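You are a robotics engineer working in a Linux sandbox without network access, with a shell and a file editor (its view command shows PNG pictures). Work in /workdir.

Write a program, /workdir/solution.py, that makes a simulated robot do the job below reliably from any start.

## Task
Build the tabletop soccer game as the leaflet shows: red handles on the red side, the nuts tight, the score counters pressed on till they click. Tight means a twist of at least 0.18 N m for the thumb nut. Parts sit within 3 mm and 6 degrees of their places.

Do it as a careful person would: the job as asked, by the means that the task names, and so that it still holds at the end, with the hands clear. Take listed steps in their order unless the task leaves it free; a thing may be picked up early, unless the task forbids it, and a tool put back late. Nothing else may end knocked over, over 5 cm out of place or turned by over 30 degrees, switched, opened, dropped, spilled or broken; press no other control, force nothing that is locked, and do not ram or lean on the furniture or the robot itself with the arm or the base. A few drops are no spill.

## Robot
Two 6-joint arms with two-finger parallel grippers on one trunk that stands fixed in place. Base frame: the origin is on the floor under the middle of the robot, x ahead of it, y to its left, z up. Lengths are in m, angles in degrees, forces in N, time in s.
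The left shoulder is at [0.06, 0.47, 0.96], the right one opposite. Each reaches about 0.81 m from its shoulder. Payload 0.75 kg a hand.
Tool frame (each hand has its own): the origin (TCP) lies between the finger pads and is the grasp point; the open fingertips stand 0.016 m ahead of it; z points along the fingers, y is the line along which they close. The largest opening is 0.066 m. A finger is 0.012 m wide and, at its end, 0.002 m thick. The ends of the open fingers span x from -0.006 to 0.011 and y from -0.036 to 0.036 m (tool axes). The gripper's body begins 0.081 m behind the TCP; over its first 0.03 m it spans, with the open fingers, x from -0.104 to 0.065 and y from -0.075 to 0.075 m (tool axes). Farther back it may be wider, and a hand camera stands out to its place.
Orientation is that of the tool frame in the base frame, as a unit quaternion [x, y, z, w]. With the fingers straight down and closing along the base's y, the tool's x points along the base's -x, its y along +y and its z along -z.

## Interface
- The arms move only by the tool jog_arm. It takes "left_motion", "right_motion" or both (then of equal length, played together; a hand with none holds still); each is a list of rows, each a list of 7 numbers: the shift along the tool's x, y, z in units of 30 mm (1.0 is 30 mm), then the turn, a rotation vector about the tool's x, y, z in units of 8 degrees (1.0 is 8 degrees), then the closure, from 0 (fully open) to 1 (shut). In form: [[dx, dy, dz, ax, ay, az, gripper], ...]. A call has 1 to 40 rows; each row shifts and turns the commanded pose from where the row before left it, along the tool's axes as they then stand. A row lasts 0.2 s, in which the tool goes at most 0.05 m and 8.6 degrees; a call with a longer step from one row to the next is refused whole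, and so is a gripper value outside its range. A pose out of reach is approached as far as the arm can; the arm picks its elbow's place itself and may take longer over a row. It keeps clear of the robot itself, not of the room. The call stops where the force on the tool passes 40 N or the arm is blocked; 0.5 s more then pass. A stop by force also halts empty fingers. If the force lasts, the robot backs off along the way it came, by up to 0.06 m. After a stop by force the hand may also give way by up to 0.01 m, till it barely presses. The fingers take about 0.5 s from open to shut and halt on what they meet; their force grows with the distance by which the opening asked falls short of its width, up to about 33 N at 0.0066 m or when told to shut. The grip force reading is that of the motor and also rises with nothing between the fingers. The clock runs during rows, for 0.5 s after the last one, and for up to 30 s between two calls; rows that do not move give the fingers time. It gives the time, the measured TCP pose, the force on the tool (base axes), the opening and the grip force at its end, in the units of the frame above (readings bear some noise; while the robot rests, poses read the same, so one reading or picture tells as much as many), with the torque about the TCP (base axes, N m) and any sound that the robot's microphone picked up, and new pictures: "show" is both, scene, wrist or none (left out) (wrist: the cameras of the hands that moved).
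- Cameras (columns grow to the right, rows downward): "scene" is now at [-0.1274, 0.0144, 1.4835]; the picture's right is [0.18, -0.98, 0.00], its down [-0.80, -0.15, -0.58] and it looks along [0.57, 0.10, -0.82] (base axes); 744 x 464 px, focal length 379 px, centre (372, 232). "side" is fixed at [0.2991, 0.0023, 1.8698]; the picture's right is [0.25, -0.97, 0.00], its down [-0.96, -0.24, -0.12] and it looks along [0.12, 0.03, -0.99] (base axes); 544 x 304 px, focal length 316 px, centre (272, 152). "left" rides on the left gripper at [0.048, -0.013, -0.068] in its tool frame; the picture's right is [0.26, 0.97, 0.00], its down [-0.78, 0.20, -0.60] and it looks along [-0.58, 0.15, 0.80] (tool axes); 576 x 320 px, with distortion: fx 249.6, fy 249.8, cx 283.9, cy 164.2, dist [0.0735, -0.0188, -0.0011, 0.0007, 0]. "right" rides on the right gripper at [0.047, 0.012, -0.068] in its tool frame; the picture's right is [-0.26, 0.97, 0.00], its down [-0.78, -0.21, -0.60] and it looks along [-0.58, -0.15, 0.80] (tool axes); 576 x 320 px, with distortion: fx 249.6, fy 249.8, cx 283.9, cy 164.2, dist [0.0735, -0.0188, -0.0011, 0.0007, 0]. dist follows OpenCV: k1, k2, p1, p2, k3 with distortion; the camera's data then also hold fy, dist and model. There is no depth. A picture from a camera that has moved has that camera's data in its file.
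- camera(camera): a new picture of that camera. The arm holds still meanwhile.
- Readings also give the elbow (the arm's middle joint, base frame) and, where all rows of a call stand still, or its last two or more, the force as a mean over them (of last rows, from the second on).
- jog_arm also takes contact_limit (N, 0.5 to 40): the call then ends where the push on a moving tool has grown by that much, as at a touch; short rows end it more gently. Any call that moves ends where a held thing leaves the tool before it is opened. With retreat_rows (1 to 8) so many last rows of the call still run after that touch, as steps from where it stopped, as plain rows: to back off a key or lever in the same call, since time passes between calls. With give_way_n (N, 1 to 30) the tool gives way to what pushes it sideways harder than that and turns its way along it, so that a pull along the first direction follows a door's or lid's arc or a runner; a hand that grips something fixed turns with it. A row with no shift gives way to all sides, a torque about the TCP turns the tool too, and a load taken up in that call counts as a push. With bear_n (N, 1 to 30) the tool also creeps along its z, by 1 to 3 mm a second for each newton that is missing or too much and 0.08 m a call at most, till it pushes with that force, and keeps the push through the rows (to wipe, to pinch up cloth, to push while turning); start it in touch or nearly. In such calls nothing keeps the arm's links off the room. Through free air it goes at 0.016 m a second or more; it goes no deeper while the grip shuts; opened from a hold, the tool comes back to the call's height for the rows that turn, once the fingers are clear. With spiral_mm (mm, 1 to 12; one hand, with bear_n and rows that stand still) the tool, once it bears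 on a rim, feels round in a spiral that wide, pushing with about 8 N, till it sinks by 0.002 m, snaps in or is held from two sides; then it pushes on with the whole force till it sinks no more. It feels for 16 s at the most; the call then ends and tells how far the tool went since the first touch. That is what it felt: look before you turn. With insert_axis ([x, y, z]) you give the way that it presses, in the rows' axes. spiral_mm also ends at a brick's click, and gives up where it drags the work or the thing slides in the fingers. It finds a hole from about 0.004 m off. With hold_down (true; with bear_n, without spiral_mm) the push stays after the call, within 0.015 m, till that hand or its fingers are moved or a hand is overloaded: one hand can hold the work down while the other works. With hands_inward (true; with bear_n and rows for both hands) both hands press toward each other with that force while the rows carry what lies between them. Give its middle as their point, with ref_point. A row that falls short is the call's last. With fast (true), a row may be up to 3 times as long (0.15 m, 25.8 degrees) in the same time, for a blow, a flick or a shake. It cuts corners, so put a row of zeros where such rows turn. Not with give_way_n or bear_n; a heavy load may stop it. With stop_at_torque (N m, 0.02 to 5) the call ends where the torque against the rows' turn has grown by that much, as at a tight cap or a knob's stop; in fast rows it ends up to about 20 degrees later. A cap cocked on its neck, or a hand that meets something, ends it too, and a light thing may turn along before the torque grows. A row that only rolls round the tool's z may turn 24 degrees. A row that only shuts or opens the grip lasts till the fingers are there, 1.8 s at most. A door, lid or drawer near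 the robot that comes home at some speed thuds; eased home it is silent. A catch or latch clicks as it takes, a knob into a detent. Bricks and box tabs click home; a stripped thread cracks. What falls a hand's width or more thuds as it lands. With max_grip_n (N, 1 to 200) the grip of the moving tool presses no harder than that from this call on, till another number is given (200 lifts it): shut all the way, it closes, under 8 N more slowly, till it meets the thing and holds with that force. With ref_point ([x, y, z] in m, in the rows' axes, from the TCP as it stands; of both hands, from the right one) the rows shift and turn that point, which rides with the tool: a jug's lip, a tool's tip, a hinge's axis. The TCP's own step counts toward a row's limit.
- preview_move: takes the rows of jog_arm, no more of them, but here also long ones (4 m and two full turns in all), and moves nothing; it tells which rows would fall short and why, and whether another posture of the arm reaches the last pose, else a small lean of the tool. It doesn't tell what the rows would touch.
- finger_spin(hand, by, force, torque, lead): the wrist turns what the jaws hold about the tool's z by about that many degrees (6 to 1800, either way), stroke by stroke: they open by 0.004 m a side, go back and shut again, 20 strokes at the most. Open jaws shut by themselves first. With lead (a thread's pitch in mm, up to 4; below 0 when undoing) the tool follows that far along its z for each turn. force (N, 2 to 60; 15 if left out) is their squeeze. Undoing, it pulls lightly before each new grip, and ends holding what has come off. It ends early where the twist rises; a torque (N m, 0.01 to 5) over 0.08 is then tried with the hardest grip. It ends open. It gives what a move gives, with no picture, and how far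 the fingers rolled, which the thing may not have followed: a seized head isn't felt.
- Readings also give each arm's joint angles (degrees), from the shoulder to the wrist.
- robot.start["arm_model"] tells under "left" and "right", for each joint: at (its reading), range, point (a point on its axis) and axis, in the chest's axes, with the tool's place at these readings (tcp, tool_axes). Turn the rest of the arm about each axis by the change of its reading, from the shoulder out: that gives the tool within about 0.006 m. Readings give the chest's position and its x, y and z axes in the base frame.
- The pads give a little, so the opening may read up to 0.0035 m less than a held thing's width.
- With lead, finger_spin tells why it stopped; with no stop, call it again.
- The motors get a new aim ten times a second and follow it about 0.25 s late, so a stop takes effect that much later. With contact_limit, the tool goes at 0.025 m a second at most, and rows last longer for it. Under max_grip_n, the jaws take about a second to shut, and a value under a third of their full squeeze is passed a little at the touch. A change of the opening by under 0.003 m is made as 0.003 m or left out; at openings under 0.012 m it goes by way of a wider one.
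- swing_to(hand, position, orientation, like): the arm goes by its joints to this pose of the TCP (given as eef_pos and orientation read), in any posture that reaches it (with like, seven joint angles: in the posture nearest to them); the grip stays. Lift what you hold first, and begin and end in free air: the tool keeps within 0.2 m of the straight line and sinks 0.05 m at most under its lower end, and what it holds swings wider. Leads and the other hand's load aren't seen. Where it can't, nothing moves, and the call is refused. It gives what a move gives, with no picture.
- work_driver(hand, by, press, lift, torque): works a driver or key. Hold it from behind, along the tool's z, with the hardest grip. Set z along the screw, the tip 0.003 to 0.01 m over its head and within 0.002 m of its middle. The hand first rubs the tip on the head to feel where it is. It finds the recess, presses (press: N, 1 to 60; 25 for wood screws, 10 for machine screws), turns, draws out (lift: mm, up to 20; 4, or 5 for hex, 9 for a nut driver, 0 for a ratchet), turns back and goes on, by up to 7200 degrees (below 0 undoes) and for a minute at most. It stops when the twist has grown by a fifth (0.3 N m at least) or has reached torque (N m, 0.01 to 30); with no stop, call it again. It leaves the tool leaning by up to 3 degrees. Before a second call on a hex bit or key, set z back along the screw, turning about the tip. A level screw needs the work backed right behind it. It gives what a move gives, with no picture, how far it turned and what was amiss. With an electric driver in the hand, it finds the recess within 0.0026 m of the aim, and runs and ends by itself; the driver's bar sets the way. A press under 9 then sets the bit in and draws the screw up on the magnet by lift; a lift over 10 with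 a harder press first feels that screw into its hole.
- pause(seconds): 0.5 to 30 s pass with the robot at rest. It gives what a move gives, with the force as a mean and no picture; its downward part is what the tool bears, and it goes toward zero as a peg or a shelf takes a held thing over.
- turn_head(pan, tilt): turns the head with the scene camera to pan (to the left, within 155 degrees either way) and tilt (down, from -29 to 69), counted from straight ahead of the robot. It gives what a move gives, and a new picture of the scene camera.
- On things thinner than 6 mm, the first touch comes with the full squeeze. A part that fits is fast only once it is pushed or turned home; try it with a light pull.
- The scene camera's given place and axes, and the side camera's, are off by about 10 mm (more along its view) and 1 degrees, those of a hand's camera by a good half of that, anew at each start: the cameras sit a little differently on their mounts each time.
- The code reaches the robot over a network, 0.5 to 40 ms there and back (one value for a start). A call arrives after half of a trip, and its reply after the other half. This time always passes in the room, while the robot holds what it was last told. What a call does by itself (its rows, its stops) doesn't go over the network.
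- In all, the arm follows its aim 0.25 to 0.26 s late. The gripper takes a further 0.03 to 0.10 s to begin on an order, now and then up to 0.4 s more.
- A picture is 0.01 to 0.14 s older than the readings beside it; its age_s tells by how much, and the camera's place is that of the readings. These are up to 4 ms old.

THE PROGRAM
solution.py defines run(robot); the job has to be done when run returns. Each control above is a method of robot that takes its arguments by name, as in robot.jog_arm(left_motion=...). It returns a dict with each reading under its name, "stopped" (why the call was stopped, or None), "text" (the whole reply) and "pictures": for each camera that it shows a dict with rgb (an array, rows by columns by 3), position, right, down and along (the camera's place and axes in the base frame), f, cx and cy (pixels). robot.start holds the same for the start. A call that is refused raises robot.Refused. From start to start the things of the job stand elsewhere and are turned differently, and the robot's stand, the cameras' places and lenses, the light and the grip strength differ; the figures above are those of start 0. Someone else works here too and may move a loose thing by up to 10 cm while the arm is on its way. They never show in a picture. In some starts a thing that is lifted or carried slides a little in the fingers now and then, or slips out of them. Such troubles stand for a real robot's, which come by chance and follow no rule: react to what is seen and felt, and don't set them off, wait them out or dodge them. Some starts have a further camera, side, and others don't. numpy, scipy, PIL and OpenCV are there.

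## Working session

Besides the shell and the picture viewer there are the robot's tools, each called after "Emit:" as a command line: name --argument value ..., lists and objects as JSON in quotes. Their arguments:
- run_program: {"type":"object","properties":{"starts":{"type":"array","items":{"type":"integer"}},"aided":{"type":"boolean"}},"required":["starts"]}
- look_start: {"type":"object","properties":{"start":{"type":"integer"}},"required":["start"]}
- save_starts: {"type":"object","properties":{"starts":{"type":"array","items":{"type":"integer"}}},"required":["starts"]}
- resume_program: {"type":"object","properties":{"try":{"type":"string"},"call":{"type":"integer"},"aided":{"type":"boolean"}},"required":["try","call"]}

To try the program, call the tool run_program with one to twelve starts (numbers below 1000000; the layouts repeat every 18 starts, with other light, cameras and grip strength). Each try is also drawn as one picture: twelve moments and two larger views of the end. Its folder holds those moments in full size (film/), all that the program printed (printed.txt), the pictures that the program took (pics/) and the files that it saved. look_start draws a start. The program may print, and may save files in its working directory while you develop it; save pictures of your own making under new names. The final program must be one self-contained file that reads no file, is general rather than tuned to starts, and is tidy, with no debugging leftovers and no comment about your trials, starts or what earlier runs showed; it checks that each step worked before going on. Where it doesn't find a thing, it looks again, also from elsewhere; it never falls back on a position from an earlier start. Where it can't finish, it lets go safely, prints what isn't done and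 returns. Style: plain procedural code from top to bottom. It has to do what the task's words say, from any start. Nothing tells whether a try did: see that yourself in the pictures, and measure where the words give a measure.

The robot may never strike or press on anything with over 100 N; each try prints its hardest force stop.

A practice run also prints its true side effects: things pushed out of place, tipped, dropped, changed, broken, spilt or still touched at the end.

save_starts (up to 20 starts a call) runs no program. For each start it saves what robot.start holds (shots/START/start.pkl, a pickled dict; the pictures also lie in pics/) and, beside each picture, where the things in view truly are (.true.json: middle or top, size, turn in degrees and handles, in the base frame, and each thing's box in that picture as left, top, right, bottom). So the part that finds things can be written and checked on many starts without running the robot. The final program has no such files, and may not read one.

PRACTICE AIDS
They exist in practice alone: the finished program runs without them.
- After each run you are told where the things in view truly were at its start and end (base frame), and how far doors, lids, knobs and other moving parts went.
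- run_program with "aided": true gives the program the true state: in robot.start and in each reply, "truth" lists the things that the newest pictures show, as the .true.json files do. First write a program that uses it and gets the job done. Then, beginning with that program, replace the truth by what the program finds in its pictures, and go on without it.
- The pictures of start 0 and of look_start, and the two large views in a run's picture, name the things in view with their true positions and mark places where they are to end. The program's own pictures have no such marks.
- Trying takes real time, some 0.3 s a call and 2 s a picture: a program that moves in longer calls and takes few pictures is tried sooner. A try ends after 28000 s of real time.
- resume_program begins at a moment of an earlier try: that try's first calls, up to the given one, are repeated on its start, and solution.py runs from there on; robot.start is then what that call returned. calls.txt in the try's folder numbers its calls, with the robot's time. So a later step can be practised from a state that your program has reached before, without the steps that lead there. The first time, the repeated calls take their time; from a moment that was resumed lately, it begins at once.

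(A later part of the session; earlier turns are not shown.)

```bash
cd /workdir && cat src/e_seeing.py
```

```text
# ---------------------------------------------------------------- finding things

TABLE_RIM = 12 * MM
LEAST_FIT = dict(box=0.4, tray=0.45, goal=0.52, rod=0.3, rail=0.45, counter=0.33, nut=0.43)  # in the head's camera
LEAST_SCORE = dict(box=1.05, tray=0.9, goal=1.2, rod=1.0, rail=1.2, counter=1.0, nut=1.36)   # in a hand's camera
FACES = dict(goal=(0, "z"), nut=(2, "x"))  # the axis that tells the part's front, and that of the half turn which reverses it


def nearest_blur(pixels):
    return min((1, 2, 4, 8), key=lambda blur: abs(np.log(blur / pixels)))


def without_others(view, thing):
    """The view with blanks for the other loose things, and for whatever has the thing's colour on the fixed ones."""
    blank = np.zeros(view["hidden"].shape, np.uint8)
    for other in fixtures(thing) + loose(thing):
        for colour, corners in zip(other["model"]["colours"], other["model"]["corners"]):
            if other["kind"] != "tray" or thing["kind"] == "tray":
                shade(view, blank, apply(inverse(view["T"]) @ other["T"], corners), int(colour == thing["colour"] or not is_fixture(other)))
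    layers(view, 1)
    return dict(view, hidden=view["hidden"] | (blank > 0), layers={0: view["layers"][0]})


def guesses(view, thing, spots):
    """Rough poses at which the thing might rest with its anchor over one of the spots, best first."""
    eye, grain = inverse(view["T"]), thing["grain"] * MM
    hiding = [(other["model"], eye @ other["T"]) for other in fixtures(thing)]
    distance = np.median(apply(eye, spots)[:, 2])
    blur = nearest_blur(0.7 * grain * view["K"][0, 0] / distance)
    coloured = layers(view, blur)[thing["colour"]]
    if thing["kind"] == "tray":
        coloured = cv2.dilate(coloured, np.ones((6 * blur, 6 * blur)))
    found = []
    for rank, rest in enumerate(thing["rests"]):
        anchor = apply(rest, thing["anchor"])
        seeds = spots + UP * anchor[2]
        seeds = seeds[at_pixels(coloured, project(view, apply(eye, seeds))) > 64]
        seeds = seeds[in_sight(view, apply(eye, seeds + UP * 3 * MM), hiding if thing["kind"] != "tray" else ())]
        radius = length(apply(rest, thing["corners"])[:, :2] - anchor[:2]).max()
        count = int(np.ceil(30 * DEG * radius / (1.5 * grain)))
        fine_turns = (np.arange(count) - (count - 1) / 2) * 30 / count
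        regions = np.floor(seeds[:, :2] / (0.3 * distance)) @ [1, 1000]
        for region in np.unique(regions):
            group = seeds[regions == region]
            for yaw in [0] if thing["kind"] == "nut" and abs(rest[2, 2]) > 0.99 else range(0, 360, 30):
                about = turn("z", yaw) @ shift(*-anchor) @ rest
                pattern = template(view, thing["model"], eye @ pose(group.mean(0)) @ about, most=50)
                if pattern is not None:
                    poses = (pose(group)[:, None] @ turn("z", fine_turns) @ about).reshape(-1, 4, 4)
                    fit = rating(view, pattern, eye @ poses, blur)
                    found.append((fit.max(), poses[fit.argmax()], 0.03 * (rank > 0)))
    return [(T, handicap) for _, T, handicap in sorted(found, key=lambda item: item[2] - item[0])]


def find(view, thing, near=None, within=0.04):
    """Poses at which the thing fits the picture, anywhere on the table or near a point, each with its fit; the best first."""
    grain, eye = thing["grain"] * MM, inverse(view["T"])
    spots = np.mgrid[STATE["front"]:STATE["front"] + 0.5:grain, STATE["right"] + 0.03:STATE["left"] - 0.03:grain, :1].reshape(3, -1).T
    spots[:, 2] = heights_of(fixtures(thing))[cells_of(spots)]
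    if near is not None:
        spots = spots[length((spots - near)[:, :2]) < within]
    spots = spots[in_sight(view, apply(eye, spots + UP * 0.02), ())]
    if not len(spots):
        return []
    view = without_others(view, thing)
    tried, found = [], []
    for T, handicap in guesses(view, thing, spots):
        outline_points = apply(T, thing["corners"])
        if len(tried) < 8 and all(np.abs(outline_points - before).max() > 2.5 * grain for before in tried):
            tried.append(outline_points)
            spread = doubt(thing, T, 0.7 * thing["grain"])
            spread[2] *= min(1, 0.2 / (view["T"][2, 3] - TABLE))
            T, fit = search(view, thing["model"], T, spread, blockers(fixtures(thing)), tries=300)
            found.append((T, fit - handicap))
    found.sort(key=lambda item: -item[1])
    if thing["kind"] == "box" and found and found[0][1] > 0:
        T, fit = found[0]
        ends = [T, T @ turn("z", 180)]
        found = [(max(ends, key=lambda T: T[:3, 0] @ STATE["blue end"] if "blue end" in STATE else match(view, thing["model"], T, (), 1500)), fit)]
    return found


def match(view, model, T, hiding, most=400):
    """How well the solid at T fits the picture."""
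    eye = inverse(view["T"])
    pattern = template(view, model, eye @ T, [(m, eye @ B) for m, B in hiding], most)
    return 0.0 if pattern is None else float(rating(view, pattern, (eye @ T)[None], 1)[0])


def nut_signs(view, thing, T):
    """More evidence for a nut at T. Its top may gleam pale round the dark bore.
    A shadow may pass for a nut that is seen edge on, or that reaches into the table."""
    if thing["kind"] != "nut":
        return 0.0
    C, rings = inverse(view["T"]) @ T, np.array([lathe([(z, 0), (z, 6.5)], sides=8) for z in (0, 15)]) * MM
    rgb = between_pixels(view["rgb"], project(view, apply(C, rings)))
    gleam = ramp((rgb[:, 8:].min((1, 2)) - rgb[:, 0].max(1)).max(), 15, 50)
    edge_on = ramp(abs(C[:3, 2] @ C[:3, 3]) / length(C[:3, 3]), 0.45, 0.2)
    return 0.22 * gleam - 0.15 * edge_on - ramp(TABLE - apply(T, thing["corners"])[:, 2].min(), 4 * MM, 24 * MM)


def measure(view, thing, T, spread, hiding, widths=(0.6, 1, 1, 1, 1.5, 2, 3)):
    """The thing's pose near T by a close picture, and a score: the fit plus the share of its edges that are met."""
    model, random, results = thing["model"], np.random.default_rng(0), []
    for width in (0, *widths):
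        wider = spread * max(width, 1)
        start = search(view, model, nudged(T, 0.6 * width * spread @ random.standard_normal(6)), wider, hiding)[0] if width else T
        found, met, _ = refine([view], model, start, wider, hiding, expected=T)
        score, surprise = match(view, model, found, hiding) + met, length(np.linalg.solve(spread, nudge_between(T, found)))
        score += nut_signs(view, thing, found)
        results.append((score - 0.02 * surprise, found, score))
    return max(results, key=lambda result: result[0])[1:]


def least_score(thing):
    """What a close picture has to score. The bar sinks for a thing that keeps being missed."""
    return LEAST_SCORE[thing["kind"]] - 0.04 * min(thing["misses"], 5)


def sample_points(thing, T):
    marks = thing["model"]["p"]
    return apply(T, marks[np.linspace(0, len(marks) - 1, 24).astype(int)])


def share_shown(view, thing, T):
    """The share of the thing at T that the picture shows from near enough."""
    eye = inverse(view["T"])
    points = apply(eye, sample_points(thing, T))
    hiding = [(other["model"], eye @ other["T"]) for other in others(thing) if thing["kind"] not in ("box", "tray")]
    return np.mean(in_sight(view, points, hiding) & (length(points) < 0.3 + length(thing["corners"] - thing["middle"]).max()))


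def is_another(view, thing, T):
    """Whether what is seen at T is rather another part of the same kind."""
    for other in THINGS.values():
        if other is not thing and other["kind"] == thing["kind"] and other["colour"] == thing["colour"]:
            if other["checked"] and other["T"] is not None and length(middle_of(other) - middle_of(thing, T)) < 0.013:
                return True
            if thing["kind"] == "rod" and match(view, other["model"], T, ()) > match(view, thing["model"], T, ()) + 0.03:
                return True
    return False


def way_round(view, thing, T, score):
    """A goal that is turned round, or a nut upside down, looks much the same, so the pictures' votes on that are added up.
    Gives the likelier of the two poses and its score."""
    if thing["kind"] not in FACES or score < least_score(thing) - 0.25:
        return T, score
    face, axis = FACES[thing["kind"]]
    twin = T @ pose(thing["anchor"]) @ turn(axis, 180) @ pose(-thing["anchor"])
    twin, twin_score = measure(view, thing, twin, doubt(thing, twin, 2), blockers(others(thing)), (1,))
    vote = score - nut_signs(view, thing, T) - twin_score + nut_signs(view, thing, twin)
    facing = thing["facing"] + vote * T[:3, face]
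    thing["facing"] = facing * min(1, 0.2 / (length(facing) + 1e-9))
    if abs(score - twin_score) < 0.1 or facing @ T[:3, face] < 0: print("    way round", thing["name"], round(score, 2), round(twin_score, 2), facing @ T[:3, face] >= 0)  # DEV
    return (T, score) if facing @ T[:3, face] >= 0 else (twin, twin_score)


def recognise(view, thing, near, within):
    """Measures the thing where it was, or else searches the close picture round a point. Notes it if it is there; gives the score."""
    hiding, results = blockers(others(thing)), [(None, 0.0)]
    enough = 0.25 if is_fixture(thing) else 0.6

    def consider(T, mm, widths):
        spread = doubt(thing, T, mm)
        if is_fixture(thing):
            T, spread = levelled(T), np.diag([mm, mm, 1, 0.3, 0.3, 0.3 * mm])
        T, score = measure(view, thing, T, spread, hiding, widths)
        if not is_another(view, thing, T):
            results.append((T, score * ramp(share_shown(view, thing, T), 0, enough)))

    if thing["T"] is not None:
        consider(thing["T"], 2 if thing["checked"] else 5, (1, 2))
    if results[-1][1] < least_score(thing) + (0.1 if thing["checked"] else 0.3 if thing["kind"] == "box" else 9):
        if thing["kind"] == "tray" and thing["T"] is not None:
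            consider(thing["T"] @ turn("z", 180), 5, (1, 2))
        else:
            for T, _ in find(view, thing, near, within):
                consider(T, 2, (1,))
        if thing["kind"] == "rod" and THINGS["box"]["T"] is not None:
            T = THINGS["box"]["T"] @ seats_of(thing)[0]
            if length((apply(T, thing["anchor"]) - near)[:2]) < within:
                consider(T, 5, (1, 2))
    T, score = max(results, key=lambda result: result[1])
    if thing["kind"] == "nut" and -0.35 < score - least_score(thing) < 0.1:
        for yaw in range(0, 360, 60):
            consider(pose(middle_of(thing, T)) @ turn("z", yaw) @ turn("y", 35) @ pose(-thing["middle"]), 2, (1,))
    T, score = way_round(view, thing, *max(results, key=lambda result: result[1]))
    if thing["kind"] == "nut" and thing["checked"] and T is not None and length(middle_of(thing, T) - middle_of(thing)) < 5 * MM:
        score += 0.12
    if score > least_score(thing):
        if not thing["checked"] or length(middle_of(thing, T) - middle_of(thing)) > 0.005: print("    seen", thing["name"], round(score, 2), show(T), "" if thing["T"] is None else ((middle_of(thing, T) - middle_of(thing)) / MM).round())  # DEV
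        place(thing, T)
        thing["checked"] = True
    return score


def forget(thing):
    if thing["T"] is not None: print("    forget", thing["name"], show(thing["T"]))  # DEV
    place(thing, None)
    thing["checked"] = False


def take_in(view, *but):
    """Brings what is known up to date with a close picture: things that it should show, and things that are missing."""
    centre = on_plane(view, [view["K"][0, 2], 100], TABLE)
    for thing in THINGS.values():
        if thing["fitted"] or any(thing is other for other in but):
            continue
        if thing["T"] is not None and share_shown(view, thing, thing["T"]) > (0.3 if is_fixture(thing) else 0.7):
            score = recognise(view, thing, apply(thing["T"], thing["anchor"]), 0.035)
            if score < least_score(thing) - 0.25:
                thing["checked"] = False
                if not is_fixture(thing):
                    forget(thing)
        if thing["T"] is None:
            recognise(view, thing, centre, 0.18)


def find_table(view):
    """Notes the table's near and side edges, where the bright top gives way to the dark below."""
    spots = np.moveaxis(np.mgrid[0.1:0.7:2 * MM, -0.9:1.1:2 * MM, TABLE:TABLE + 1], 0, -1)[:, :, 0]
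    grey = between_pixels(view["rgb"], project(view, apply(inverse(view["T"]), spots))).min(2)
    ahead = np.median(grey[:, 275:700], 1)
    front = np.argmax((ahead[10:] - ahead[:-10])[:190]) + 5
    across = np.median(grey[front + 10:front + 110], 0)
    rise = across[10:] - across[:-10]
    STATE.update(front=spots[front, 0, 0] + TABLE_RIM, right=spots[0, np.argmax(rise[:330]) + 5, 1],
                 left=spots[0, np.argmin(rise[700:]) + 705, 1])


def scene_view():
    """A new picture of the head's camera, which stays aimed at the table."""
    view = view_of(STATE["robot"].camera(camera="scene")["pictures"]["scene"])
    view["T"] = STATE.get("head camera", view["T"])
    view["white"] = white_of([view])
    return view


def correct_head_camera(view):
    """Corrects the given pose of the head's camera by the box, whose pose the hands' cameras have measured."""
    box = THINGS["box"]
    spread = np.diag([8, 8, 8, 0.8, 0.8, 0.8])
    spread[:3, 3:] = np.cross(np.eye(3), box["T"][:3, 3] - view["T"][:3, 3]).T * 0.8 * DEG / MM
    seen, _ = (find(view, box, box["T"][:3, 3], 0.07) or [(box["T"], 0)])[0]
    seen, _ = search(view, box["model"], pose(seen[:3, 3], box["T"][:3, :3]), spread / 4)
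    seen, _, _ = refine([view], box["model"], seen, spread, expected=box["T"])
    STATE["head camera"] = view["T"] = box["T"] @ inverse(seen) @ view["T"]


def survey(view, things):
    """Searches a picture of the whole table for these things."""
    for thing in things:
        forget(thing)
        for T, fit in find(view, thing)[:1]:
            if fit > LEAST_FIT[thing["kind"]]:
                place(thing, levelled(T) if is_fixture(thing) else T)
```

```bash
cd /workdir && cat src/f_moving.py
```

```text
# ---------------------------------------------------------------- keeping clear of things

def gripper_points():
    """Points on the shut fingers (with the side that each opens to) and on the gripper's body."""
    sections = [finger_section(z, 0) for z in (16, 12, 7, 1, -6, -14, -23, -33, -45, -58, -70)]
    finger = np.vstack(sections + [(s[[0, 1]] + s[[2, 3]]) / 2 for s in sections[3:]])
    plate = [(x, y, z) for x in (-40, -20, 0, 20, 40) for y in range(-75, 76, 25) for z in (-81, -111, -141) if z == -81 or abs(x) == 40]
    motor = [(x, y, z) for x in (-104, -82, -60) for y in (-25, 0, 25) for z in (-83, -115, -145, -175)]
    camera = [(x, y, z) for x in (32, 48, 65) for y in (-30, -10, 10, 30) for z in (-60, -85, -110)]
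    wrist = lathe([(-140, 45), (-175, 45), (-210, 45), (-245, 45)], sides=8)
    return (np.vstack([finger, finger * [1, -1, 1]]) * MM, np.repeat([[0, 1, 0], [0, -1, 0]], len(finger), 0),
            np.vstack([plate, motor, camera, wrist]) * MM)


FINGER_POINTS, FINGER_SIDES, BODY_POINTS = gripper_points()
DECK_EDGE = np.array([0.182, 0, 0.865])
OVER_PARTS = TABLE + 0.075


def obstacles(*but):
    """Height maps with three widths of margin. The widest also holds the robot's own deck and the leaflet at the back."""
    heights = heights_of(others(*but))
    wide = widened(heights, 12)
    wide[cells_of(np.array([STATE["front"] + 0.44, 0]))[0]:] = TABLE + 0.32
    wide[:cells_of(DECK_EDGE)[0]] = DECK_EDGE[2]
    return widened(heights, 2), widened(heights, 6), wide


def gap(heights, tools, points):
    """How high the lowest of the points stays over the map, for each tool pose."""
    gaps = [np.zeros(0)]
    for part in np.array_split(tools, len(tools) // 400 + 1):
        spots = apply(part, points)
        gaps.append((spots[..., 2] - heights[cells_of(spots)]).min(-1))
    return np.concatenate(gaps)


def fingers_at(width):
    return FINGER_POINTS + FINGER_SIDES * width / 2


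def held_pose(hand):
    return tool_pose(hand) @ ARMS[hand]["grip"]


def letdown_cost(tools):
    """Makes poses dear that are close to one at which something has gone wrong."""
    cost = np.zeros(len(tools))
    for T in STATE["letdowns"]:
        cost += 2 * (length(tools[:, :3, 3] - T[:3, 3]) < 0.04) * ((tools[:, :3, :3] * T[:3, :3]).sum((1, 2)) > 2.8)
    return cost


def travel(hand, T):
    """Takes the tool to T: up as far as is needed, across by the joints, and down. Loads go low, empty hands high."""
    arm, here, wide = ARMS[hand], tool_pose(hand), obstacles()[2]
    points = np.vstack([BODY_POINTS, fingers_at(opening(hand))])
    if arm["holds"] is None:
        wide = np.maximum(wide, OVER_PARTS)
    else:
        points = np.vstack([points, apply(arm["grip"], arm["holds"]["model"]["p"][::12])])
    routes = []
    for level in np.arange(min(here[2, 3], T[2, 3]), max(here[2, 3], T[2, 3], 1.0) + 0.01, 0.01):
        A, B = raised(here, max(level - here[2, 3], 0)), raised(T, max(level - T[2, 3], 0))
        across = sweep(hand, A, B)
        routes.append((min(gap(wide, arm_pose(hand, sweep(hand, A, B, 3)), points).min(), 0.018), -level, A, across, B))
    _, _, A, across, B = max(routes, key=lambda route: route[:2])
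    arm["bound for"] = T
    follow({hand: np.vstack([joints_for(hand, line(here, A, 0.02)), across - arm["offsets"], joints_for(hand, line(B, T, 0.02))])})


def park(hand):
    """Moves the hand out of the way of the other hand and of the scene camera."""
    spot = shift(0.3, 0.5 * SIDE[hand], 1.05) @ pointing(0, 0)
    if length(tool_pose(hand)[:3, 3] - spot[:3, 3]) > 0.03:
        travel(hand, spot)


def other_hand(hand):
    return HANDS[hand == "left"]


# ---------------------------------------------------------------- looking with the hands' cameras

def hide_fingers(view, mount, width):
    mask = np.zeros(view["hidden"].shape, np.uint8)
    for _, corners in finger_pieces(width, -50):
        shade(view, mask, apply(inverse(mount), corners * MM), 1)
    return view["hidden"] | (cv2.dilate(mask, np.ones((7, 7))) > 0)


def wrist_picture(hand):
    """A new picture of the hand's camera, with the joint readings that belong to it."""
    command({hand: [ARMS[hand]["aim"]]}, show="wrist")
    view = view_of(STATE["reply"]["pictures"][hand])
    view["joints"] = read_joints(hand)
    return view


def wrist_view(hand):
    arm, view = ARMS[hand], wrist_picture(hand)
    view["tool"] = arm_pose(hand, view["joints"] + arm["offsets"])
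    view.update(T=view["tool"] @ arm["mount"], white=arm["white"], hidden=hide_fingers(view, arm["mount"], opening(hand)))
    return view


def viewpoints(hand, target, points, distances, but=()):
    """Tool poses whose camera has the target beside the fingers, with a cost that grows where the points don't show."""
    arm = ARMS[hand]
    heading, tilt, roll, distance = (g.ravel() for g in np.meshgrid(range(0, 360, 30), (0, 15, 30, 45), range(0, 360, 30), distances))
    R = pointing(heading, tilt, roll)
    ray = rays_of(arm["lens"], [arm["lens"]["K"][0, 2], 70])
    spot = apply(arm["mount"], distance[:, None] * ray / length(ray))
    tools = pose(target - (R[:, :3, :3] @ spot[..., None])[..., 0]) @ R
    cost = 2 * strain(hand, tools) + 4 * distance + letdown_cost(tools)
    usable = np.isfinite(cost) & ((tilt > 0) | (heading == 0))
    usable[usable] = gap(np.maximum(obstacles()[2], OVER_PARTS), tools[usable], np.vstack([BODY_POINTS, fingers_at(OPEN)])) > 0.02
    tools, cost = tools[usable], cost[usable]
    if not len(tools):
        return np.eye(4)[None], np.array([np.inf])
    cameras = tools @ arm["mount"]
    sight = cameras[:, None, :3, 3] - points
    steps = points[:, None] + sight[:, :, None] * np.linspace(0.04, 0.6, 20)[:, None]
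    unseen = (heights_of(others(*but))[cells_of(steps)] > steps[..., 2]).any(-1)
    unseen |= at_pixels(hide_fingers(arm["lens"], arm["mount"], OPEN), project(arm["lens"], apply(inverse(cameras), points)))
    slope = np.arccos(sight[..., 2].mean(1) / length(sight.mean(1))) / DEG
    way = np.abs(arm_joints(hand, tools) - read_joints(hand)).max(1)
    return tools, cost + 5 * unseen.mean(1) + ((slope - 22) / 25) ** 2 + way / 500


def look_at(points, distance, but=()):
    """A picture of the points, from about this far, by the hand that sees them best."""
    options = {hand: viewpoints(hand, points.mean(0), points, distance + np.array([0, 0.04, 0.08]), but) for hand in HANDS}
    hand = min(HANDS, key=lambda hand: options[hand][1].min())
    tools, cost = options[hand]
    if not np.isfinite(cost.min()):
        return None
    park(other_hand(hand))
    travel(hand, tools[cost.argmin()])
    set_opening(hand, OPEN)
    return wrist_view(hand)


def look_for(thing):
    """Takes a close look at where the thing was last seen, and more from elsewhere until it is sure. True if it is found."""
    for attempt, within in enumerate((0.035, 0.14, 0.035)):
        near, size = apply(thing["T"], thing["anchor"]), length(thing["corners"] - thing["middle"]).max()
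        view = look_at(sample_points(thing, thing["T"]), 0.16 + 0.5 * size + 0.4 * (within - 0.035), [thing])
        if view is None:
            break
        score = recognise(view, thing, near, within)
        print("look", thing["name"], round(score, 2), show(thing["T"]))  # DEV
        take_in(view, thing)
        keep(view, "look " + thing["name"], [(t, t["T"]) for t in others()])  # DEV
        found = score > least_score(thing)
        sure = length(apply(thing["T"], thing["anchor"]) - near) < 0.025 and (thing["kind"] != "goal" or length(thing["facing"]) > 0.1)
        if found and (sure or attempt == 2):
            return True
        if not found and attempt:
            break
        thing["checked"] = False
        STATE["letdowns"].append(view["tool"])
    forget(thing)
    return False


def locate(thing):
    """Finds the thing with a hand's camera: where it was, where the head's camera sees it, or anywhere on the table."""
    last = middle_of(thing) if thing["T"] is not None else np.array([STATE["front"] + 0.2, -0.25, TABLE])
    if thing["T"] is not None and look_for(thing):
        return True
    for hand in HANDS:
        park(hand)
    survey(scene_view(), [thing])
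    if thing["T"] is not None and look_for(thing):
        return True
    thing["misses"] += 1
    spots = np.mgrid[0.06:0.4:0.15, STATE["right"] + 0.12:STATE["left"] - 0.08:0.17, :1].reshape(3, -1).T + [STATE["front"], 0, TABLE]
    for spot in sorted(spots, key=lambda spot: length(spot - last)):
        view = look_at(spot + block(-60, 60, -70, 70, 15, 16) * MM, 0.22)
        if view is not None:
            take_in(view)
            keep(view, "sweep " + thing["name"], [(t, t["T"]) for t in others()])  # DEV
            if thing["T"] is not None and look_for(thing):
                return True
    return False


# ---------------------------------------------------------------- calibration: joint offsets and camera mounts

def adjust(sightings, finger_poses):
    """Finds the joints' offsets, the cameras' mounts and the box's pose that agree best with what the cameras saw."""
    box, start = THINGS["box"], THINGS["box"]["T"]

    def unpack(x):
        arms = {hand: (y[:6], nudged(ARMS[hand]["given mount"], y[6:])) for hand, y in zip(HANDS, (x[:12], x[12:24]))}
        return arms, nudged(shift(*start[:2, 3], TABLE) @ turn("z", yaw_of(start)), [x[24], x[25], 0, 0, 0, x[26]])

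    def misses(x):
        arms, B = unpack(x)
        return np.array([nudge_between(B, arm_pose(hand, q + arms[hand][0]) @ arms[hand][1] @ C) for hand, q, C in sightings])

    def residuals(x):
        fingers = [nudge_between(np.eye(4), unpack(x)[0][hand][1] @ C) / [0.2, 0.2, 0.5, 0.4, 0.4, 0.1] for hand, C in finger_poses.items()]
        usual = np.tile([2] * 6 + [10] * 3 + [0.7] * 3, 2)
        return np.r_[(misses(x) / [0.7, 0.7, 0.7, 0.2, 0.2, 0.15]).ravel(), np.ravel(fingers), x[:24] / usual, x[24:] / 50]

    x = least_squares(residuals, np.zeros(27), loss="soft_l1", ftol=1e-4).x
    arms, box["T"] = unpack(x)
    for hand in HANDS:
        ARMS[hand]["offsets"], ARMS[hand]["mount"] = arms[hand]
    return length(misses(x)[:, :3])


def varied_views(hand, count=7):
    """Pictures of the box from postures that differ as much as they can."""
    box = THINGS["box"]
    tools, cost = viewpoints(hand, middle_of(box) + [0, 0.03 * SIDE[hand], 0], sample_points(box, box["T"]), (0.2, 0.25), [box])
    tools = tools[(cost < cost.min() + 2.5) & (tools[:, 2, 3] > TABLE + 0.15)]
    joints = arm_joints(hand, tools) / [15, 15, 25, 30, 25, 80]
    chosen = [length(joints - joints.mean(0)).argmin()]
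    while len(chosen) < count:
        chosen.append(length(joints[:, None] - joints[chosen]).min(1).argmax())
    views = []
    for k in sorted(chosen, key=lambda k: joints[k, 5]):
        travel(hand, tools[k])
        views.append(wrist_picture(hand))
    park(hand)
    return views


def calibrate():
    """The readings are some degrees off. Pictures of the box and of the fingers show by how much. True if they agree."""
    box, sightings, finger_poses, right_way_round = THINGS["box"], [], {}, 0
    fingers = solid(finger_pieces(OPEN, -20), 1)
    for hand in HANDS:
        arm, views = ARMS[hand], varied_views(hand)
        blend = dict(views[0], rgb=np.mean([view["rgb"] for view in views], 0), T=arm["given mount"], layers={})
        spread = np.diag([8, 8, 8, 0.6, 0.6, 0.6])
        T = refine([blend], fingers, search(blend, fingers, np.eye(4), spread, rounds=3)[0], spread, expected=np.eye(4))[0]
        finger_poses[hand] = inverse(blend["T"]) @ T
        arm["mount"] = inverse(finger_poses[hand])
        for view in views:
            view.update(T=arm_pose(hand, view["joints"] + arm["offsets"]) @ arm["mount"], hidden=hide_fingers(view, arm["mount"], OPEN))
        arm["white"] = white_of(views)
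        while views:
            view = views.pop()
            view.update(T=arm_pose(hand, view["joints"] + arm["offsets"]) @ arm["mount"], white=arm["white"])
            spread = np.diag([15, 15, 8, 2, 2, 3])
            T, fit = search(view, box["model"], box["T"], spread, rounds=3)
            T, met, _ = refine([view], box["model"], T, spread)
            if fit > 0.5 and met > 0.6:
                sightings.append((hand, view["joints"], inverse(view["T"]) @ T))
                misses = adjust(sightings, finger_poses)
                right_way_round += match(view, box["model"], T, (), 1500) - match(view, box["model"], T @ turn("z", 180), (), 1500)
    print("way round", right_way_round)  # DEV
    place(box, box["T"] @ turn("z", 180 * (right_way_round < 0)))
    return all(sum(miss < 2.5 for miss, sighting in zip(misses, sightings) if sighting[0] == hand) >= 5 for hand in HANDS) if sightings else False
```

```bash
cd /workdir && cat src/h_planning.py src/i_handling.py
```

```text
# ---------------------------------------------------------------- ways to hold the parts, and where they belong

X, Y, Z = np.eye(3)
HOP_COST = 2.5
KEY_POINTS = dict(goal=[(6, 35, 58), (6, -35, 58), (35, 0, 60)], rod=[(0, 81, 0), (0, -81, 0), (0, 0, -5)], rail=[(125, 0, 6), (-125, 0, 6)],
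                  nut=[(0, 0, 4), (0, 0, 15)], counter=[(0, 17, 5), (0, -17, 5), (0, 0, 20)])


def fan(centre, closing, approach, leans, width, depth, extra=0.0, fitting=np.inf, rolls=(0, 180)):
    """Grasps that close through `centre`, leaning about that line, with the tips `depth` mm past it.
    Each is the tool's pose, the width, a cost, and a further cost for fitting the part with it."""
    frame = pose(np.array(centre) * MM, np.c_[np.cross(closing, approach), closing, approach])
    tools = frame @ turn("y", np.array(leans))[:, None] @ turn("z", np.array(rolls)) @ shift(-2.5 * MM, 0, (depth - 16) * MM)
    return [(G, width * MM, extra, fitting) for G in tools.reshape(-1, 4, 4)]


def nut_grasp(lean):
    """The nut lies on the wrist's axis, and the fingertips' low corner stays over the rail."""
    return shift(z=(9.5 + 7.5 * np.sin(np.abs(lean) * DEG)) * MM) @ pointing(0, lean) @ shift(z=-11 * MM)


def grasps_of(thing):
    kind, some, every = thing["kind"], range(-50, 51, 10), range(0, 360, 10)
    if kind == "goal":
        grasps = fan((19, 0, 60), X, -Z, some, 38, 9, fitting=0) + fan((19, 0, 68), Y, -Z, range(-30, 31, 10), 40, 1, 1)
        for s in (1, -1):
            grasps += fan((19, s * 33, 45), X, -s * Y, some, 38, 7, 0.5) + fan((19, s * 33, 12), X, Z, some, 38, 5, 1)
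            grasps += fan((6, s * 35.5, 25), Y, X, some, 9, 6, 2.5)
    elif kind == "rod":
        middle = 0 if "striker" in thing["name"] else -29
        grasps = [g for R in turn("y", np.arange(-105, 106, 15))[:, :3, :3] for lean in range(-30, 31, 10)
                  for g in fan((0, middle - lean / 5, 0), R @ X, R @ -Z, [lean], 8, 4, fitting=0)]
    elif kind == "rail":
        grasps = [g for x in (0, 25, 50, 75) for g in fan((x, 0, 6), Y, -Z, some, 20, 3, (x / 100) ** 2)]
        grasps += fan((0, 3, 6), Z, -Y, some, 12, 3) + fan((125, 0, 6), Y, -Z, (15, 20, 25, 30), 20, 3.5, fitting=0, rolls=[180])
    elif kind == "nut":
        grasps = fan((0, 0, 9.5), Y, -Z, every, 27, 5) + fan((0, 0, 9.5), Y, -Z, every, 27, 1.5, 0.7)
        grasps += fan((0, 0, 9.5), Y, -Z, (45, 50, 55, 125, 130, 135), 27, -1.5, 2.5)
        grasps += [(nut_grasp(lean), 27 * MM, 0, (lean / 15) ** 2) for lean in range(-25, 26, 5)]
    else:
        grasps = fan((0, 0, 12), Y, -Z, every, 60, 3.5, 0.7) + fan((0, 0, 7), X, -Z, some, 16, 4, fitting=0)
        grasps += [g for y in (-25, 25) for g in fan((0, y, 14), Z, X, some, 28, 4, 2)]
    return [np.array(column) for column in zip(*grasps)]


def symmetries_of(thing):
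    """The poses that leave the part looking the same."""
    turns = turn("z", np.arange(0, 360, dict(nut=15, rail=180, counter=180).get(thing["kind"], 360)))
    return np.vstack([turns, turns @ shift(z=12 * MM) @ turn("x", 180)]) if thing["kind"] == "rail" else turns


def seats_of(thing):
    """Where the leaflet puts such a part, in the box's frame."""
    kind, red = thing["kind"], thing["name"].startswith("red")
    if kind == "rail":
        return [shift(0, y, 68 * MM) for y in STUDS[:2, 1]]
    if kind == "nut":
        return [shift(x, y, 80 * MM) for x, y, _ in STUDS]
    if kind == "rod":
        return [turn("z", 0 if red else 180) @ shift((32 if "striker" in thing["name"] else -95) * MM, 0, 56 * MM)]
    goal = turn("z", 180 if red else 0) @ shift(125 * MM, 0, 10 * MM)
    return [goal if kind == "goal" else goal @ shift(19 * MM, 0, 64 * MM)]


def free_seats(thing):
    taken = [other["seat"] for other in THINGS.values() if other["fitted"] and other["kind"] == thing["kind"]]
    return [seat for seat in seats_of(thing) if not any(np.allclose(seat, other) for other in taken)]


def seating(thing):
    """The free seat that the part is nearest to, and how far (mm) the part is from it: across, and above."""
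    points, options = np.array(KEY_POINTS[thing["kind"]]) * MM, []
    for seat in free_seats(thing):
        for miss in (apply(thing["T"], points) - apply(THINGS["box"]["T"] @ seat @ symmetries_of(thing), points)) / MM:
            options.append((length(miss).max(), seat, length(miss[:, :2]).max(), miss[np.abs(miss[:, 2]).argmax(), 2]))
    return min(options, key=lambda option: option[0])[1:]


# ---------------------------------------------------------------- choosing a hand, a grasp and a place to set down

def awkwardness(hand, tools, width, maps):
    """For each tool pose the arm's strain there and above it, the hand's lean and the nearness of things; infinite if it can't be had."""
    steep, cant = -tools[:, 2, 2], np.abs(tools[:, 2, 1])
    cost = np.full(len(tools), np.inf)
    k = (steep > 0.4) & (cant < 0.75)
    cost[k] = strain(hand, tools[k]) / 2 + 2 * (1 - steep[k]) + (cant[k] / 0.45) ** 2 + letdown_cost(tools[k])
    k = np.isfinite(cost)
    cost[k] += np.minimum(strain(hand, raised(tools[k], 0.04)), 4) / 2
    cost[k] += np.interp(gap(maps[2], tools[k], BODY_POINTS), [-0.005, 0.003, 0.015], [100, 2, 0])
    k = cost < 20
    fingers = fingers_at(min(width + 0.008, OPEN))
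    cost[k] += np.interp(gap(maps[0], tools[k], fingers), [-0.012, -0.003, 0.001], [12, 4, 0])
    cost[k] += ramp(gap(maps[1], tools[k], fingers), 0, -0.003)
    return np.where(cost < 20, cost, np.inf)


def grasp_costs(hand, thing, poses, maps):
    """For each pose of the part and each grasp: the cost, and the part's equivalent pose at which it is least."""
    grasps, widths, _, _ = grasps_of(thing)
    variants = poses[:, None] @ symmetries_of(thing)
    cost = np.zeros(variants.shape[:2] + widths.shape)
    for width in np.unique(widths):
        for first in range(0, len(poses), 10):
            tools = variants[first:first + 10, :, None] @ grasps[widths == width]
            cost[first:first + 10, :, widths == width] = awkwardness(hand, tools.reshape(-1, 4, 4), width, maps).reshape(tools.shape[:3])
    return cost.min(1), cost.argmin(1), variants


def rest_places(thing, maps, box_way=None):
    """Level spots with room for the part, off the box's way: the poses to let go at, those it comes to rest in, and their costs."""
    kind, box, level = thing["kind"], THINGS["box"]["T"], np.eye(4)
    turns = dict(goal=[level, turn("x", 86), turn("x", -86)], rod=[turn("y", 90), turn("y", -90)], rail=[level],
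                 nut=[level, turn("y", 90)], counter=[level, turn("y", 90)])[kind]
    spots = apply(box, np.mgrid[-20:21, -20:21, :1].reshape(3, -1).T * 0.027) * [1, 1, 0]
    spots = spots[(np.abs(spots[:, 0] - STATE["front"] - 0.19) < 0.16) & (np.abs(spots[:, 1] - box[1, 3]) < 0.4)]
    if box_way is not None:
        spots = spots[distance_from_box(box_way, spots).min(0) > 0.06]
    lowest, neighbours = -widened(-heights_of(others(thing)), 2), widened(heights_of(loose(thing)), 20)
    yaws = turn("z", yaw_of(box) + np.arange(0, 30 if kind == "nut" else 360, 30))
    places = []
    for rank, rest in enumerate(resting(thing["model"], turns)):
        rest = shift(*-apply(rest, thing["middle"])[:2]) @ rest
        size = np.abs(apply(rest, thing["corners"])).max(0) * [1, 1, 0]
        footprint = np.mgrid[-1:1:(size[0] // 0.006 + 2) * 1j, -1:1:(size[1] // 0.006 + 2) * 1j, :1].reshape(3, -1).T * size
        frames = (pose(spots)[:, None] @ yaws).reshape(-1, 4, 4)
        top = -gap(maps[1], frames, footprint)
        good = top - lowest[cells_of(apply(frames, 0.4 * footprint))].min(1) < 2 * MM
        good &= apply(frames, footprint)[..., 0].min(1) > STATE["front"] + 0.01
        good &= (top < TABLE + 11 * MM) | ((np.abs(top - TABLE - 80 * MM) < MM) & (kind in ("nut", "counter")) & (rank == 0))
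        frames, top = frames[good], top[good]
        cost = 0.5 * (top - lowest[cells_of(apply(frames, footprint))].min(1) > 3 * MM) + 0.5 * (rank > 0)
        cost += 0.7 * (-gap(neighbours, frames, footprint) > top + 3 * MM)
        appeal = np.abs(frames[:, 1, 3]) + frames[:, 0, 3] - 2 * top + np.random.default_rng(len(STATE["letdowns"])).exponential(0.15, len(top))
        for k in np.argsort(appeal)[:(25 if kind == "nut" else 90) // (1 + (rank > 0))]:
            T = raised(frames[k], top[k]) @ rest
            places.append((T, T, cost[k]))
            if kind == "rail":
                places.append((raised(T, 9 * MM) @ turn("x", 45), T, cost[k] + 1))
    return places


def seat_places(thing, maps):
    """The free seats, as places. A rod may also go in with its players raised, at the cost of turning it down afterwards."""
    places = [(THINGS["box"]["T"] @ seat, None, 0.0) for seat in free_seats(thing)]
    for spin in (-90, -60, -30, 30, 60, 90) if thing["kind"] == "rod" else ():
        T = places[0][0] @ turn("y", spin)
        if gap(maps[0], raised(T, 0.03)[None], thing["corners"])[0] > 0:
            places.append((T, None, HOP_COST + abs(spin) / 20))
    return places


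def plan_hop(thing, with_rests=(False, True), box_way=None):
    """The first hop on the easiest way to a free seat, or else off the box's way: its cost to the end, hand, grasp,
    and the part's pose before and after; also the least cost of taking the part in any way."""
    maps, (grasps, widths, extra, fitting) = obstacles(thing), grasps_of(thing)
    start = raised(thing["T"], np.clip(-gap(heights_of(fixtures()), thing["T"][None], thing["corners"])[0], 0, 2.5 * MM))
    first = {hand: grasp_costs(hand, thing, start[None], maps) for hand in HANDS}
    places = seat_places(thing, maps) if box_way is None else rest_places(thing, maps, box_way)
    seats = len(places)
    if not seats:
        raise RuntimeError("there is no room for it")
    for resting_too in with_rests:
        if resting_too:
            places += rest_places(thing, maps)
        ends, costs = np.array([end[0] for end in places]), np.array([end[2] for end in places])
        setting = {hand: grasp_costs(hand, thing, ends, maps) for hand in HANDS}
        for hand in HANDS if box_way is None else ():
            setting[hand][0][:seats] += fitting
        after = [next((j for j, other in enumerate(places) if other[0] is end[1]), 0) for end in places]
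        to_go = np.where(np.arange(len(places)) < seats, costs, np.inf)
        for _ in range(4):
            onward = {hand: setting[hand][0] + to_go[:, None] + extra for hand in HANDS}
            again = np.min([(setting[hand][0] + onward[hand].min(0)).min(1) for hand in HANDS], 0)[after]
            to_go[seats:] = (again + HOP_COST + costs)[seats:]
        total = {hand: first[hand][0][0] + onward[hand] for hand in HANDS}
        hand = min(HANDS, key=lambda hand: total[hand].min())
        k, g = np.unravel_index(total[hand].argmin(), total[hand].shape)
        if total[hand][k, g] < HOP_COST + 0.5:
            break
    (_, spin_before, before), (_, spin_after, later) = first[hand], setting[hand]
    return dict(cost=total[hand][k, g], hand=hand, grasp=grasps[g], width=widths[g], before=before[0, spin_before[0, g]],
                after=later[k, spin_after[k, g]], last=k < seats, taking=min(cost.min() for cost, _, _ in first.values()))


# ---------------------------------------------------------------- picking up and setting down

PADS = np.array([2.5, 0, 12]) * MM
SHOVE = 0.03


def headroom(tool, width, least):
    """The tool's pose drawn back along the fingers, at least so far, till they are clear of everything."""
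    tools = tool @ shift(z=-np.arange(least, 0.16, 2 * MM))
    return tools[np.r_[gap(obstacles()[1], tools[:-1], fingers_at(width)) > 0.008, True].argmax()]


def finger_room(thing, tool, width):
    """The opening at which the fingers pass the part and its neighbours best."""
    heights = obstacles(thing)[1]
    openings = np.minimum(width + np.array([0.02, 0.016, 0.012, 0.008]), OPEN)
    return max(openings, key=lambda opened: min(round(gap(heights, tool[None], fingers_at(opened))[0], 3), 0))


def take_hold(thing, hop):
    """Looks once more from close above the part, and shuts the fingers on it."""
    hand, grasp, width = hop["hand"], hop["grasp"], hop["width"]
    if not np.isfinite(hop["cost"]):
        raise RuntimeError("no grasp reaches it")
    park(other_hand(hand))
    set_opening(hand, OPEN)
    travel(hand, headroom(hop["before"] @ grasp, OPEN, 0.025))
    view = wrist_view(hand)
    T, score = way_round(view, thing, *measure(view, thing, hop["before"], doubt(thing, hop["before"], 2), blockers(others(thing))))
    turned = length(nudge_between(hop["before"], T)[3:])
    print("  hover", round(score, 2), nudge_between(hop["before"], T).round(1))  # DEV
    keep(view, "hover " + thing["name"], [(thing, T)])  # DEV
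    if score < least_score(thing) - 0.1 * (turned < 8) or turned > 60:
        thing["checked"] = False
        raise RuntimeError("it isn't where it was")
    thing["T"], tool = T, T @ grasp
    opened = finger_room(thing, tool, width)
    set_opening(hand, opened)
    settle(hand, headroom(tool, opened, 0.012), 1)
    glide(hand, tool, 4 * MM, free=False)
    print("  down", nudge_between(tool, tool_pose(hand)).round(1), STATE["reply"][hand + "_ft_force"])  # DEV
    if (tool_pose(hand) - tool)[2, 3] > 4.5 * MM:
        raise RuntimeError("the fingers don't get down beside it")
    ARMS[hand]["grip"] = inverse(tool_pose(hand)) @ T
    ARMS[hand]["grip"][1, 3] = inverse(grasp)[1, 3]
    set_opening(hand, 0)
    print("  shut", opening(hand), STATE["reply"][hand + "_ft_force"])  # DEV
    if abs(opening(hand) - width + 0.001) > 0.003:
        raise RuntimeError("the fingers haven't closed on it")
    ARMS[hand].update({"holds": thing, "may carry": False})
    thing["T"] = None


def lift(hand):
    glide(hand, raised(tool_pose(hand), 0.025), 6 * MM)


def pick_up(thing, hop):
    take_hold(thing, hop)
    ARMS[hop["hand"]]["may carry"] = True
    lift(hop["hand"])


def hover_for(thing, tools, width):
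    """Brings the hand that does it best over the easiest of these poses. Gives the hand and that pose."""
    maps = obstacles(thing)
    costs = {hand: awkwardness(hand, tools, width, maps) for hand in HANDS}
    hand = min(HANDS, key=lambda hand: costs[hand].min())
    if not np.isfinite(costs[hand].min()):
        raise RuntimeError("no hand reaches it")
    park(other_hand(hand))
    travel(hand, raised(tools[costs[hand].argmin()], 0.025))
    return hand, tools[costs[hand].argmin()]


def best_shove(thing):
    """The short push from the side after which the part is easiest to take:
    its direction, the pose from which the shut fingertips give it, and what that and taking the part cost."""
    maps, with_it = obstacles(thing), obstacles()
    corners, ways = apply(thing["T"], thing["corners"]), apply(turn("z", np.arange(0, 360, 30)), X)
    ends = pose(SHOVE * ways) @ thing["T"]
    taking = np.min([grasp_costs(hand, thing, raised(ends, 2 * MM), maps)[0].min(1) for hand in HANDS], 0).clip(0, 20)
    tracks = corners + SHOVE * np.linspace(0.4, 1, 4)[:, None, None, None] * ways[:, None]
    blocked = (maps[0][cells_of(tracks)] > corners[:, 2].min() + 6 * MM).mean((0, 2))
    off_table = tracks[..., 0].min((0, 2)) < STATE["front"] + 0.01
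    spots = middle_of(thing) + ways * (((corners - middle_of(thing)) @ ways.T).min(0)[:, None] - 9 * MM)
    spots[:, 2] = np.maximum(maps[0][cells_of(spots)], corners[:, 2].min()) + 5 * MM
    heading, tilt, roll = (g.ravel() for g in np.meshgrid(range(0, 360, 30), range(0, 51, 10), range(0, 360, 90)))
    tools = pose(spots)[:, None] @ pointing(heading, tilt, roll) @ shift(-2.5 * MM, 0, -16 * MM)
    effort = np.min([awkwardness(hand, tools.reshape(-1, 4, 4), 0, with_it).reshape(tools.shape[:2])
                     + strain(hand, pose(SHOVE * ways)[:, None] @ tools) for hand in HANDS], 0)
    cost = taking + 40 * blocked + 100 * off_table + effort.min(1) / 2 + (spots[:, 2] > corners[:, 2].max() - 3 * MM) * 100
    k = cost.argmin()
    return ways[k], tools[k, effort[k].argmin()], cost[k]


def shove(thing, way, tool):
    """Pushes a part that the fingers can't get round a little way along its support."""
    hand, tool = hover_for(thing, tool[None], 0)
    set_opening(hand, 0.004)
    settle(hand, raised(tool, 0.015), 1)
    glide(hand, tool, 4 * MM, free=False)
    glide(hand, pose((SHOVE + 5 * MM) * way) @ tool, 4 * MM, free=False)
    thing.update(T=pose(SHOVE * way) @ thing["T"], checked=False)
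    lift(hand)


def look_in_hand(hand, view):
    """Measures how the part sits between the fingers."""
    arm, thing = ARMS[hand], ARMS[hand]["holds"]
    expected = view["tool"] @ arm["grip"]
    spread = np.kron(np.eye(2), view["tool"][:3, :3])
    spread[:3, 3:] = np.cross(view["tool"][:3, :3].T, expected[:3, 3] - apply(view["tool"], PADS)).T * DEG / MM
    T, score = measure(view, thing, expected, spread * [2, 0.5, 2, 1, 3, 0.8], blockers(fixtures()))
    print("  in hand", round(score, 2), nudge_between(arm["grip"], inverse(view["tool"]) @ T).round(1), end="")  # DEV
    keep(view, "hand " + thing["name"], [(thing, T)])  # DEV
    if score < least_score(thing) - 0.2 or opening(hand) < 0.003:
        return False
    arm["grip"] = inverse(view["tool"]) @ T
    return True


def tool_for(hand, T):
    """The tool's pose that puts the held part at T."""
    return T @ inverse(ARMS[hand]["grip"])


def let_go(hand, T):
    """Opens the fingers a little, so that the part stays at T, and draws them up."""
    arm, thing = ARMS[hand], ARMS[hand]["holds"]
    relax(hand)
    opened = finger_room(thing, tool_pose(hand), opening(hand))
    arm["holds"], thing["T"] = None, T
    if thing["kind"] in FACES:
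        thing["facing"] = 0.15 * T[:3, FACES[thing["kind"]][0]]
    set_opening(hand, opened)
    glide(hand, headroom(tool_pose(hand), opened, 0.02), 6 * MM)


def set_down(hand, T):
    """Sets the part down at a resting place."""
    travel(hand, tool_for(hand, raised(T, 0.015)))
    look_in_hand(hand, wrist_view(hand))
    settle(hand, tool_for(hand, raised(T, 5 * MM)), 1)
    left = feel(hand, tool_for(hand, T)[2, 3] - 4 * MM, give=2, step=1.5)
    print("  set down", round(left, 1))  # DEV
    let_go(hand, T)


def put_aside(hand):
    """Sets the held part down wherever that is easiest."""
    thing, maps = ARMS[hand]["holds"], obstacles()
    poses = (np.array([end[1] for end in rest_places(thing, maps)])[:, None] @ symmetries_of(thing)).reshape(-1, 4, 4)
    cost = awkwardness(hand, tool_for(hand, poses), opening(hand), maps) + 3 * length(poses[:, :3, 3] - tool_pose(hand)[:3, 3])
    if np.isfinite(cost.min()):
        return set_down(hand, poses[cost.argmin()])
    feel(hand, TABLE, give=3, step=3)
    let_go(hand, held_pose(hand))


def free_hand(hand):
    """After a mishap: sets down what the hand still holds, or notes where it may have fallen, and draws the hand clear."""
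    arm, thing = ARMS[hand], ARMS[hand]["holds"]
    regain_aim(hand)
    if thing is not None:
        thing["checked"] = False
        set_opening(hand, 0)
        if opening(hand) > 0.003 and arm["may carry"]:
            arm["may carry"] = False
            return put_aside(hand)
        T = held_pose(hand)
        arm["holds"], thing["T"] = None, raised(T, -max(gap(heights_of(others()), T[None], thing["corners"])[0], 0))
    relax(hand)
    set_opening(hand, opening(hand) + 0.01)
    glide(hand, headroom(tool_pose(hand), OPEN, 0), 6 * MM)
```

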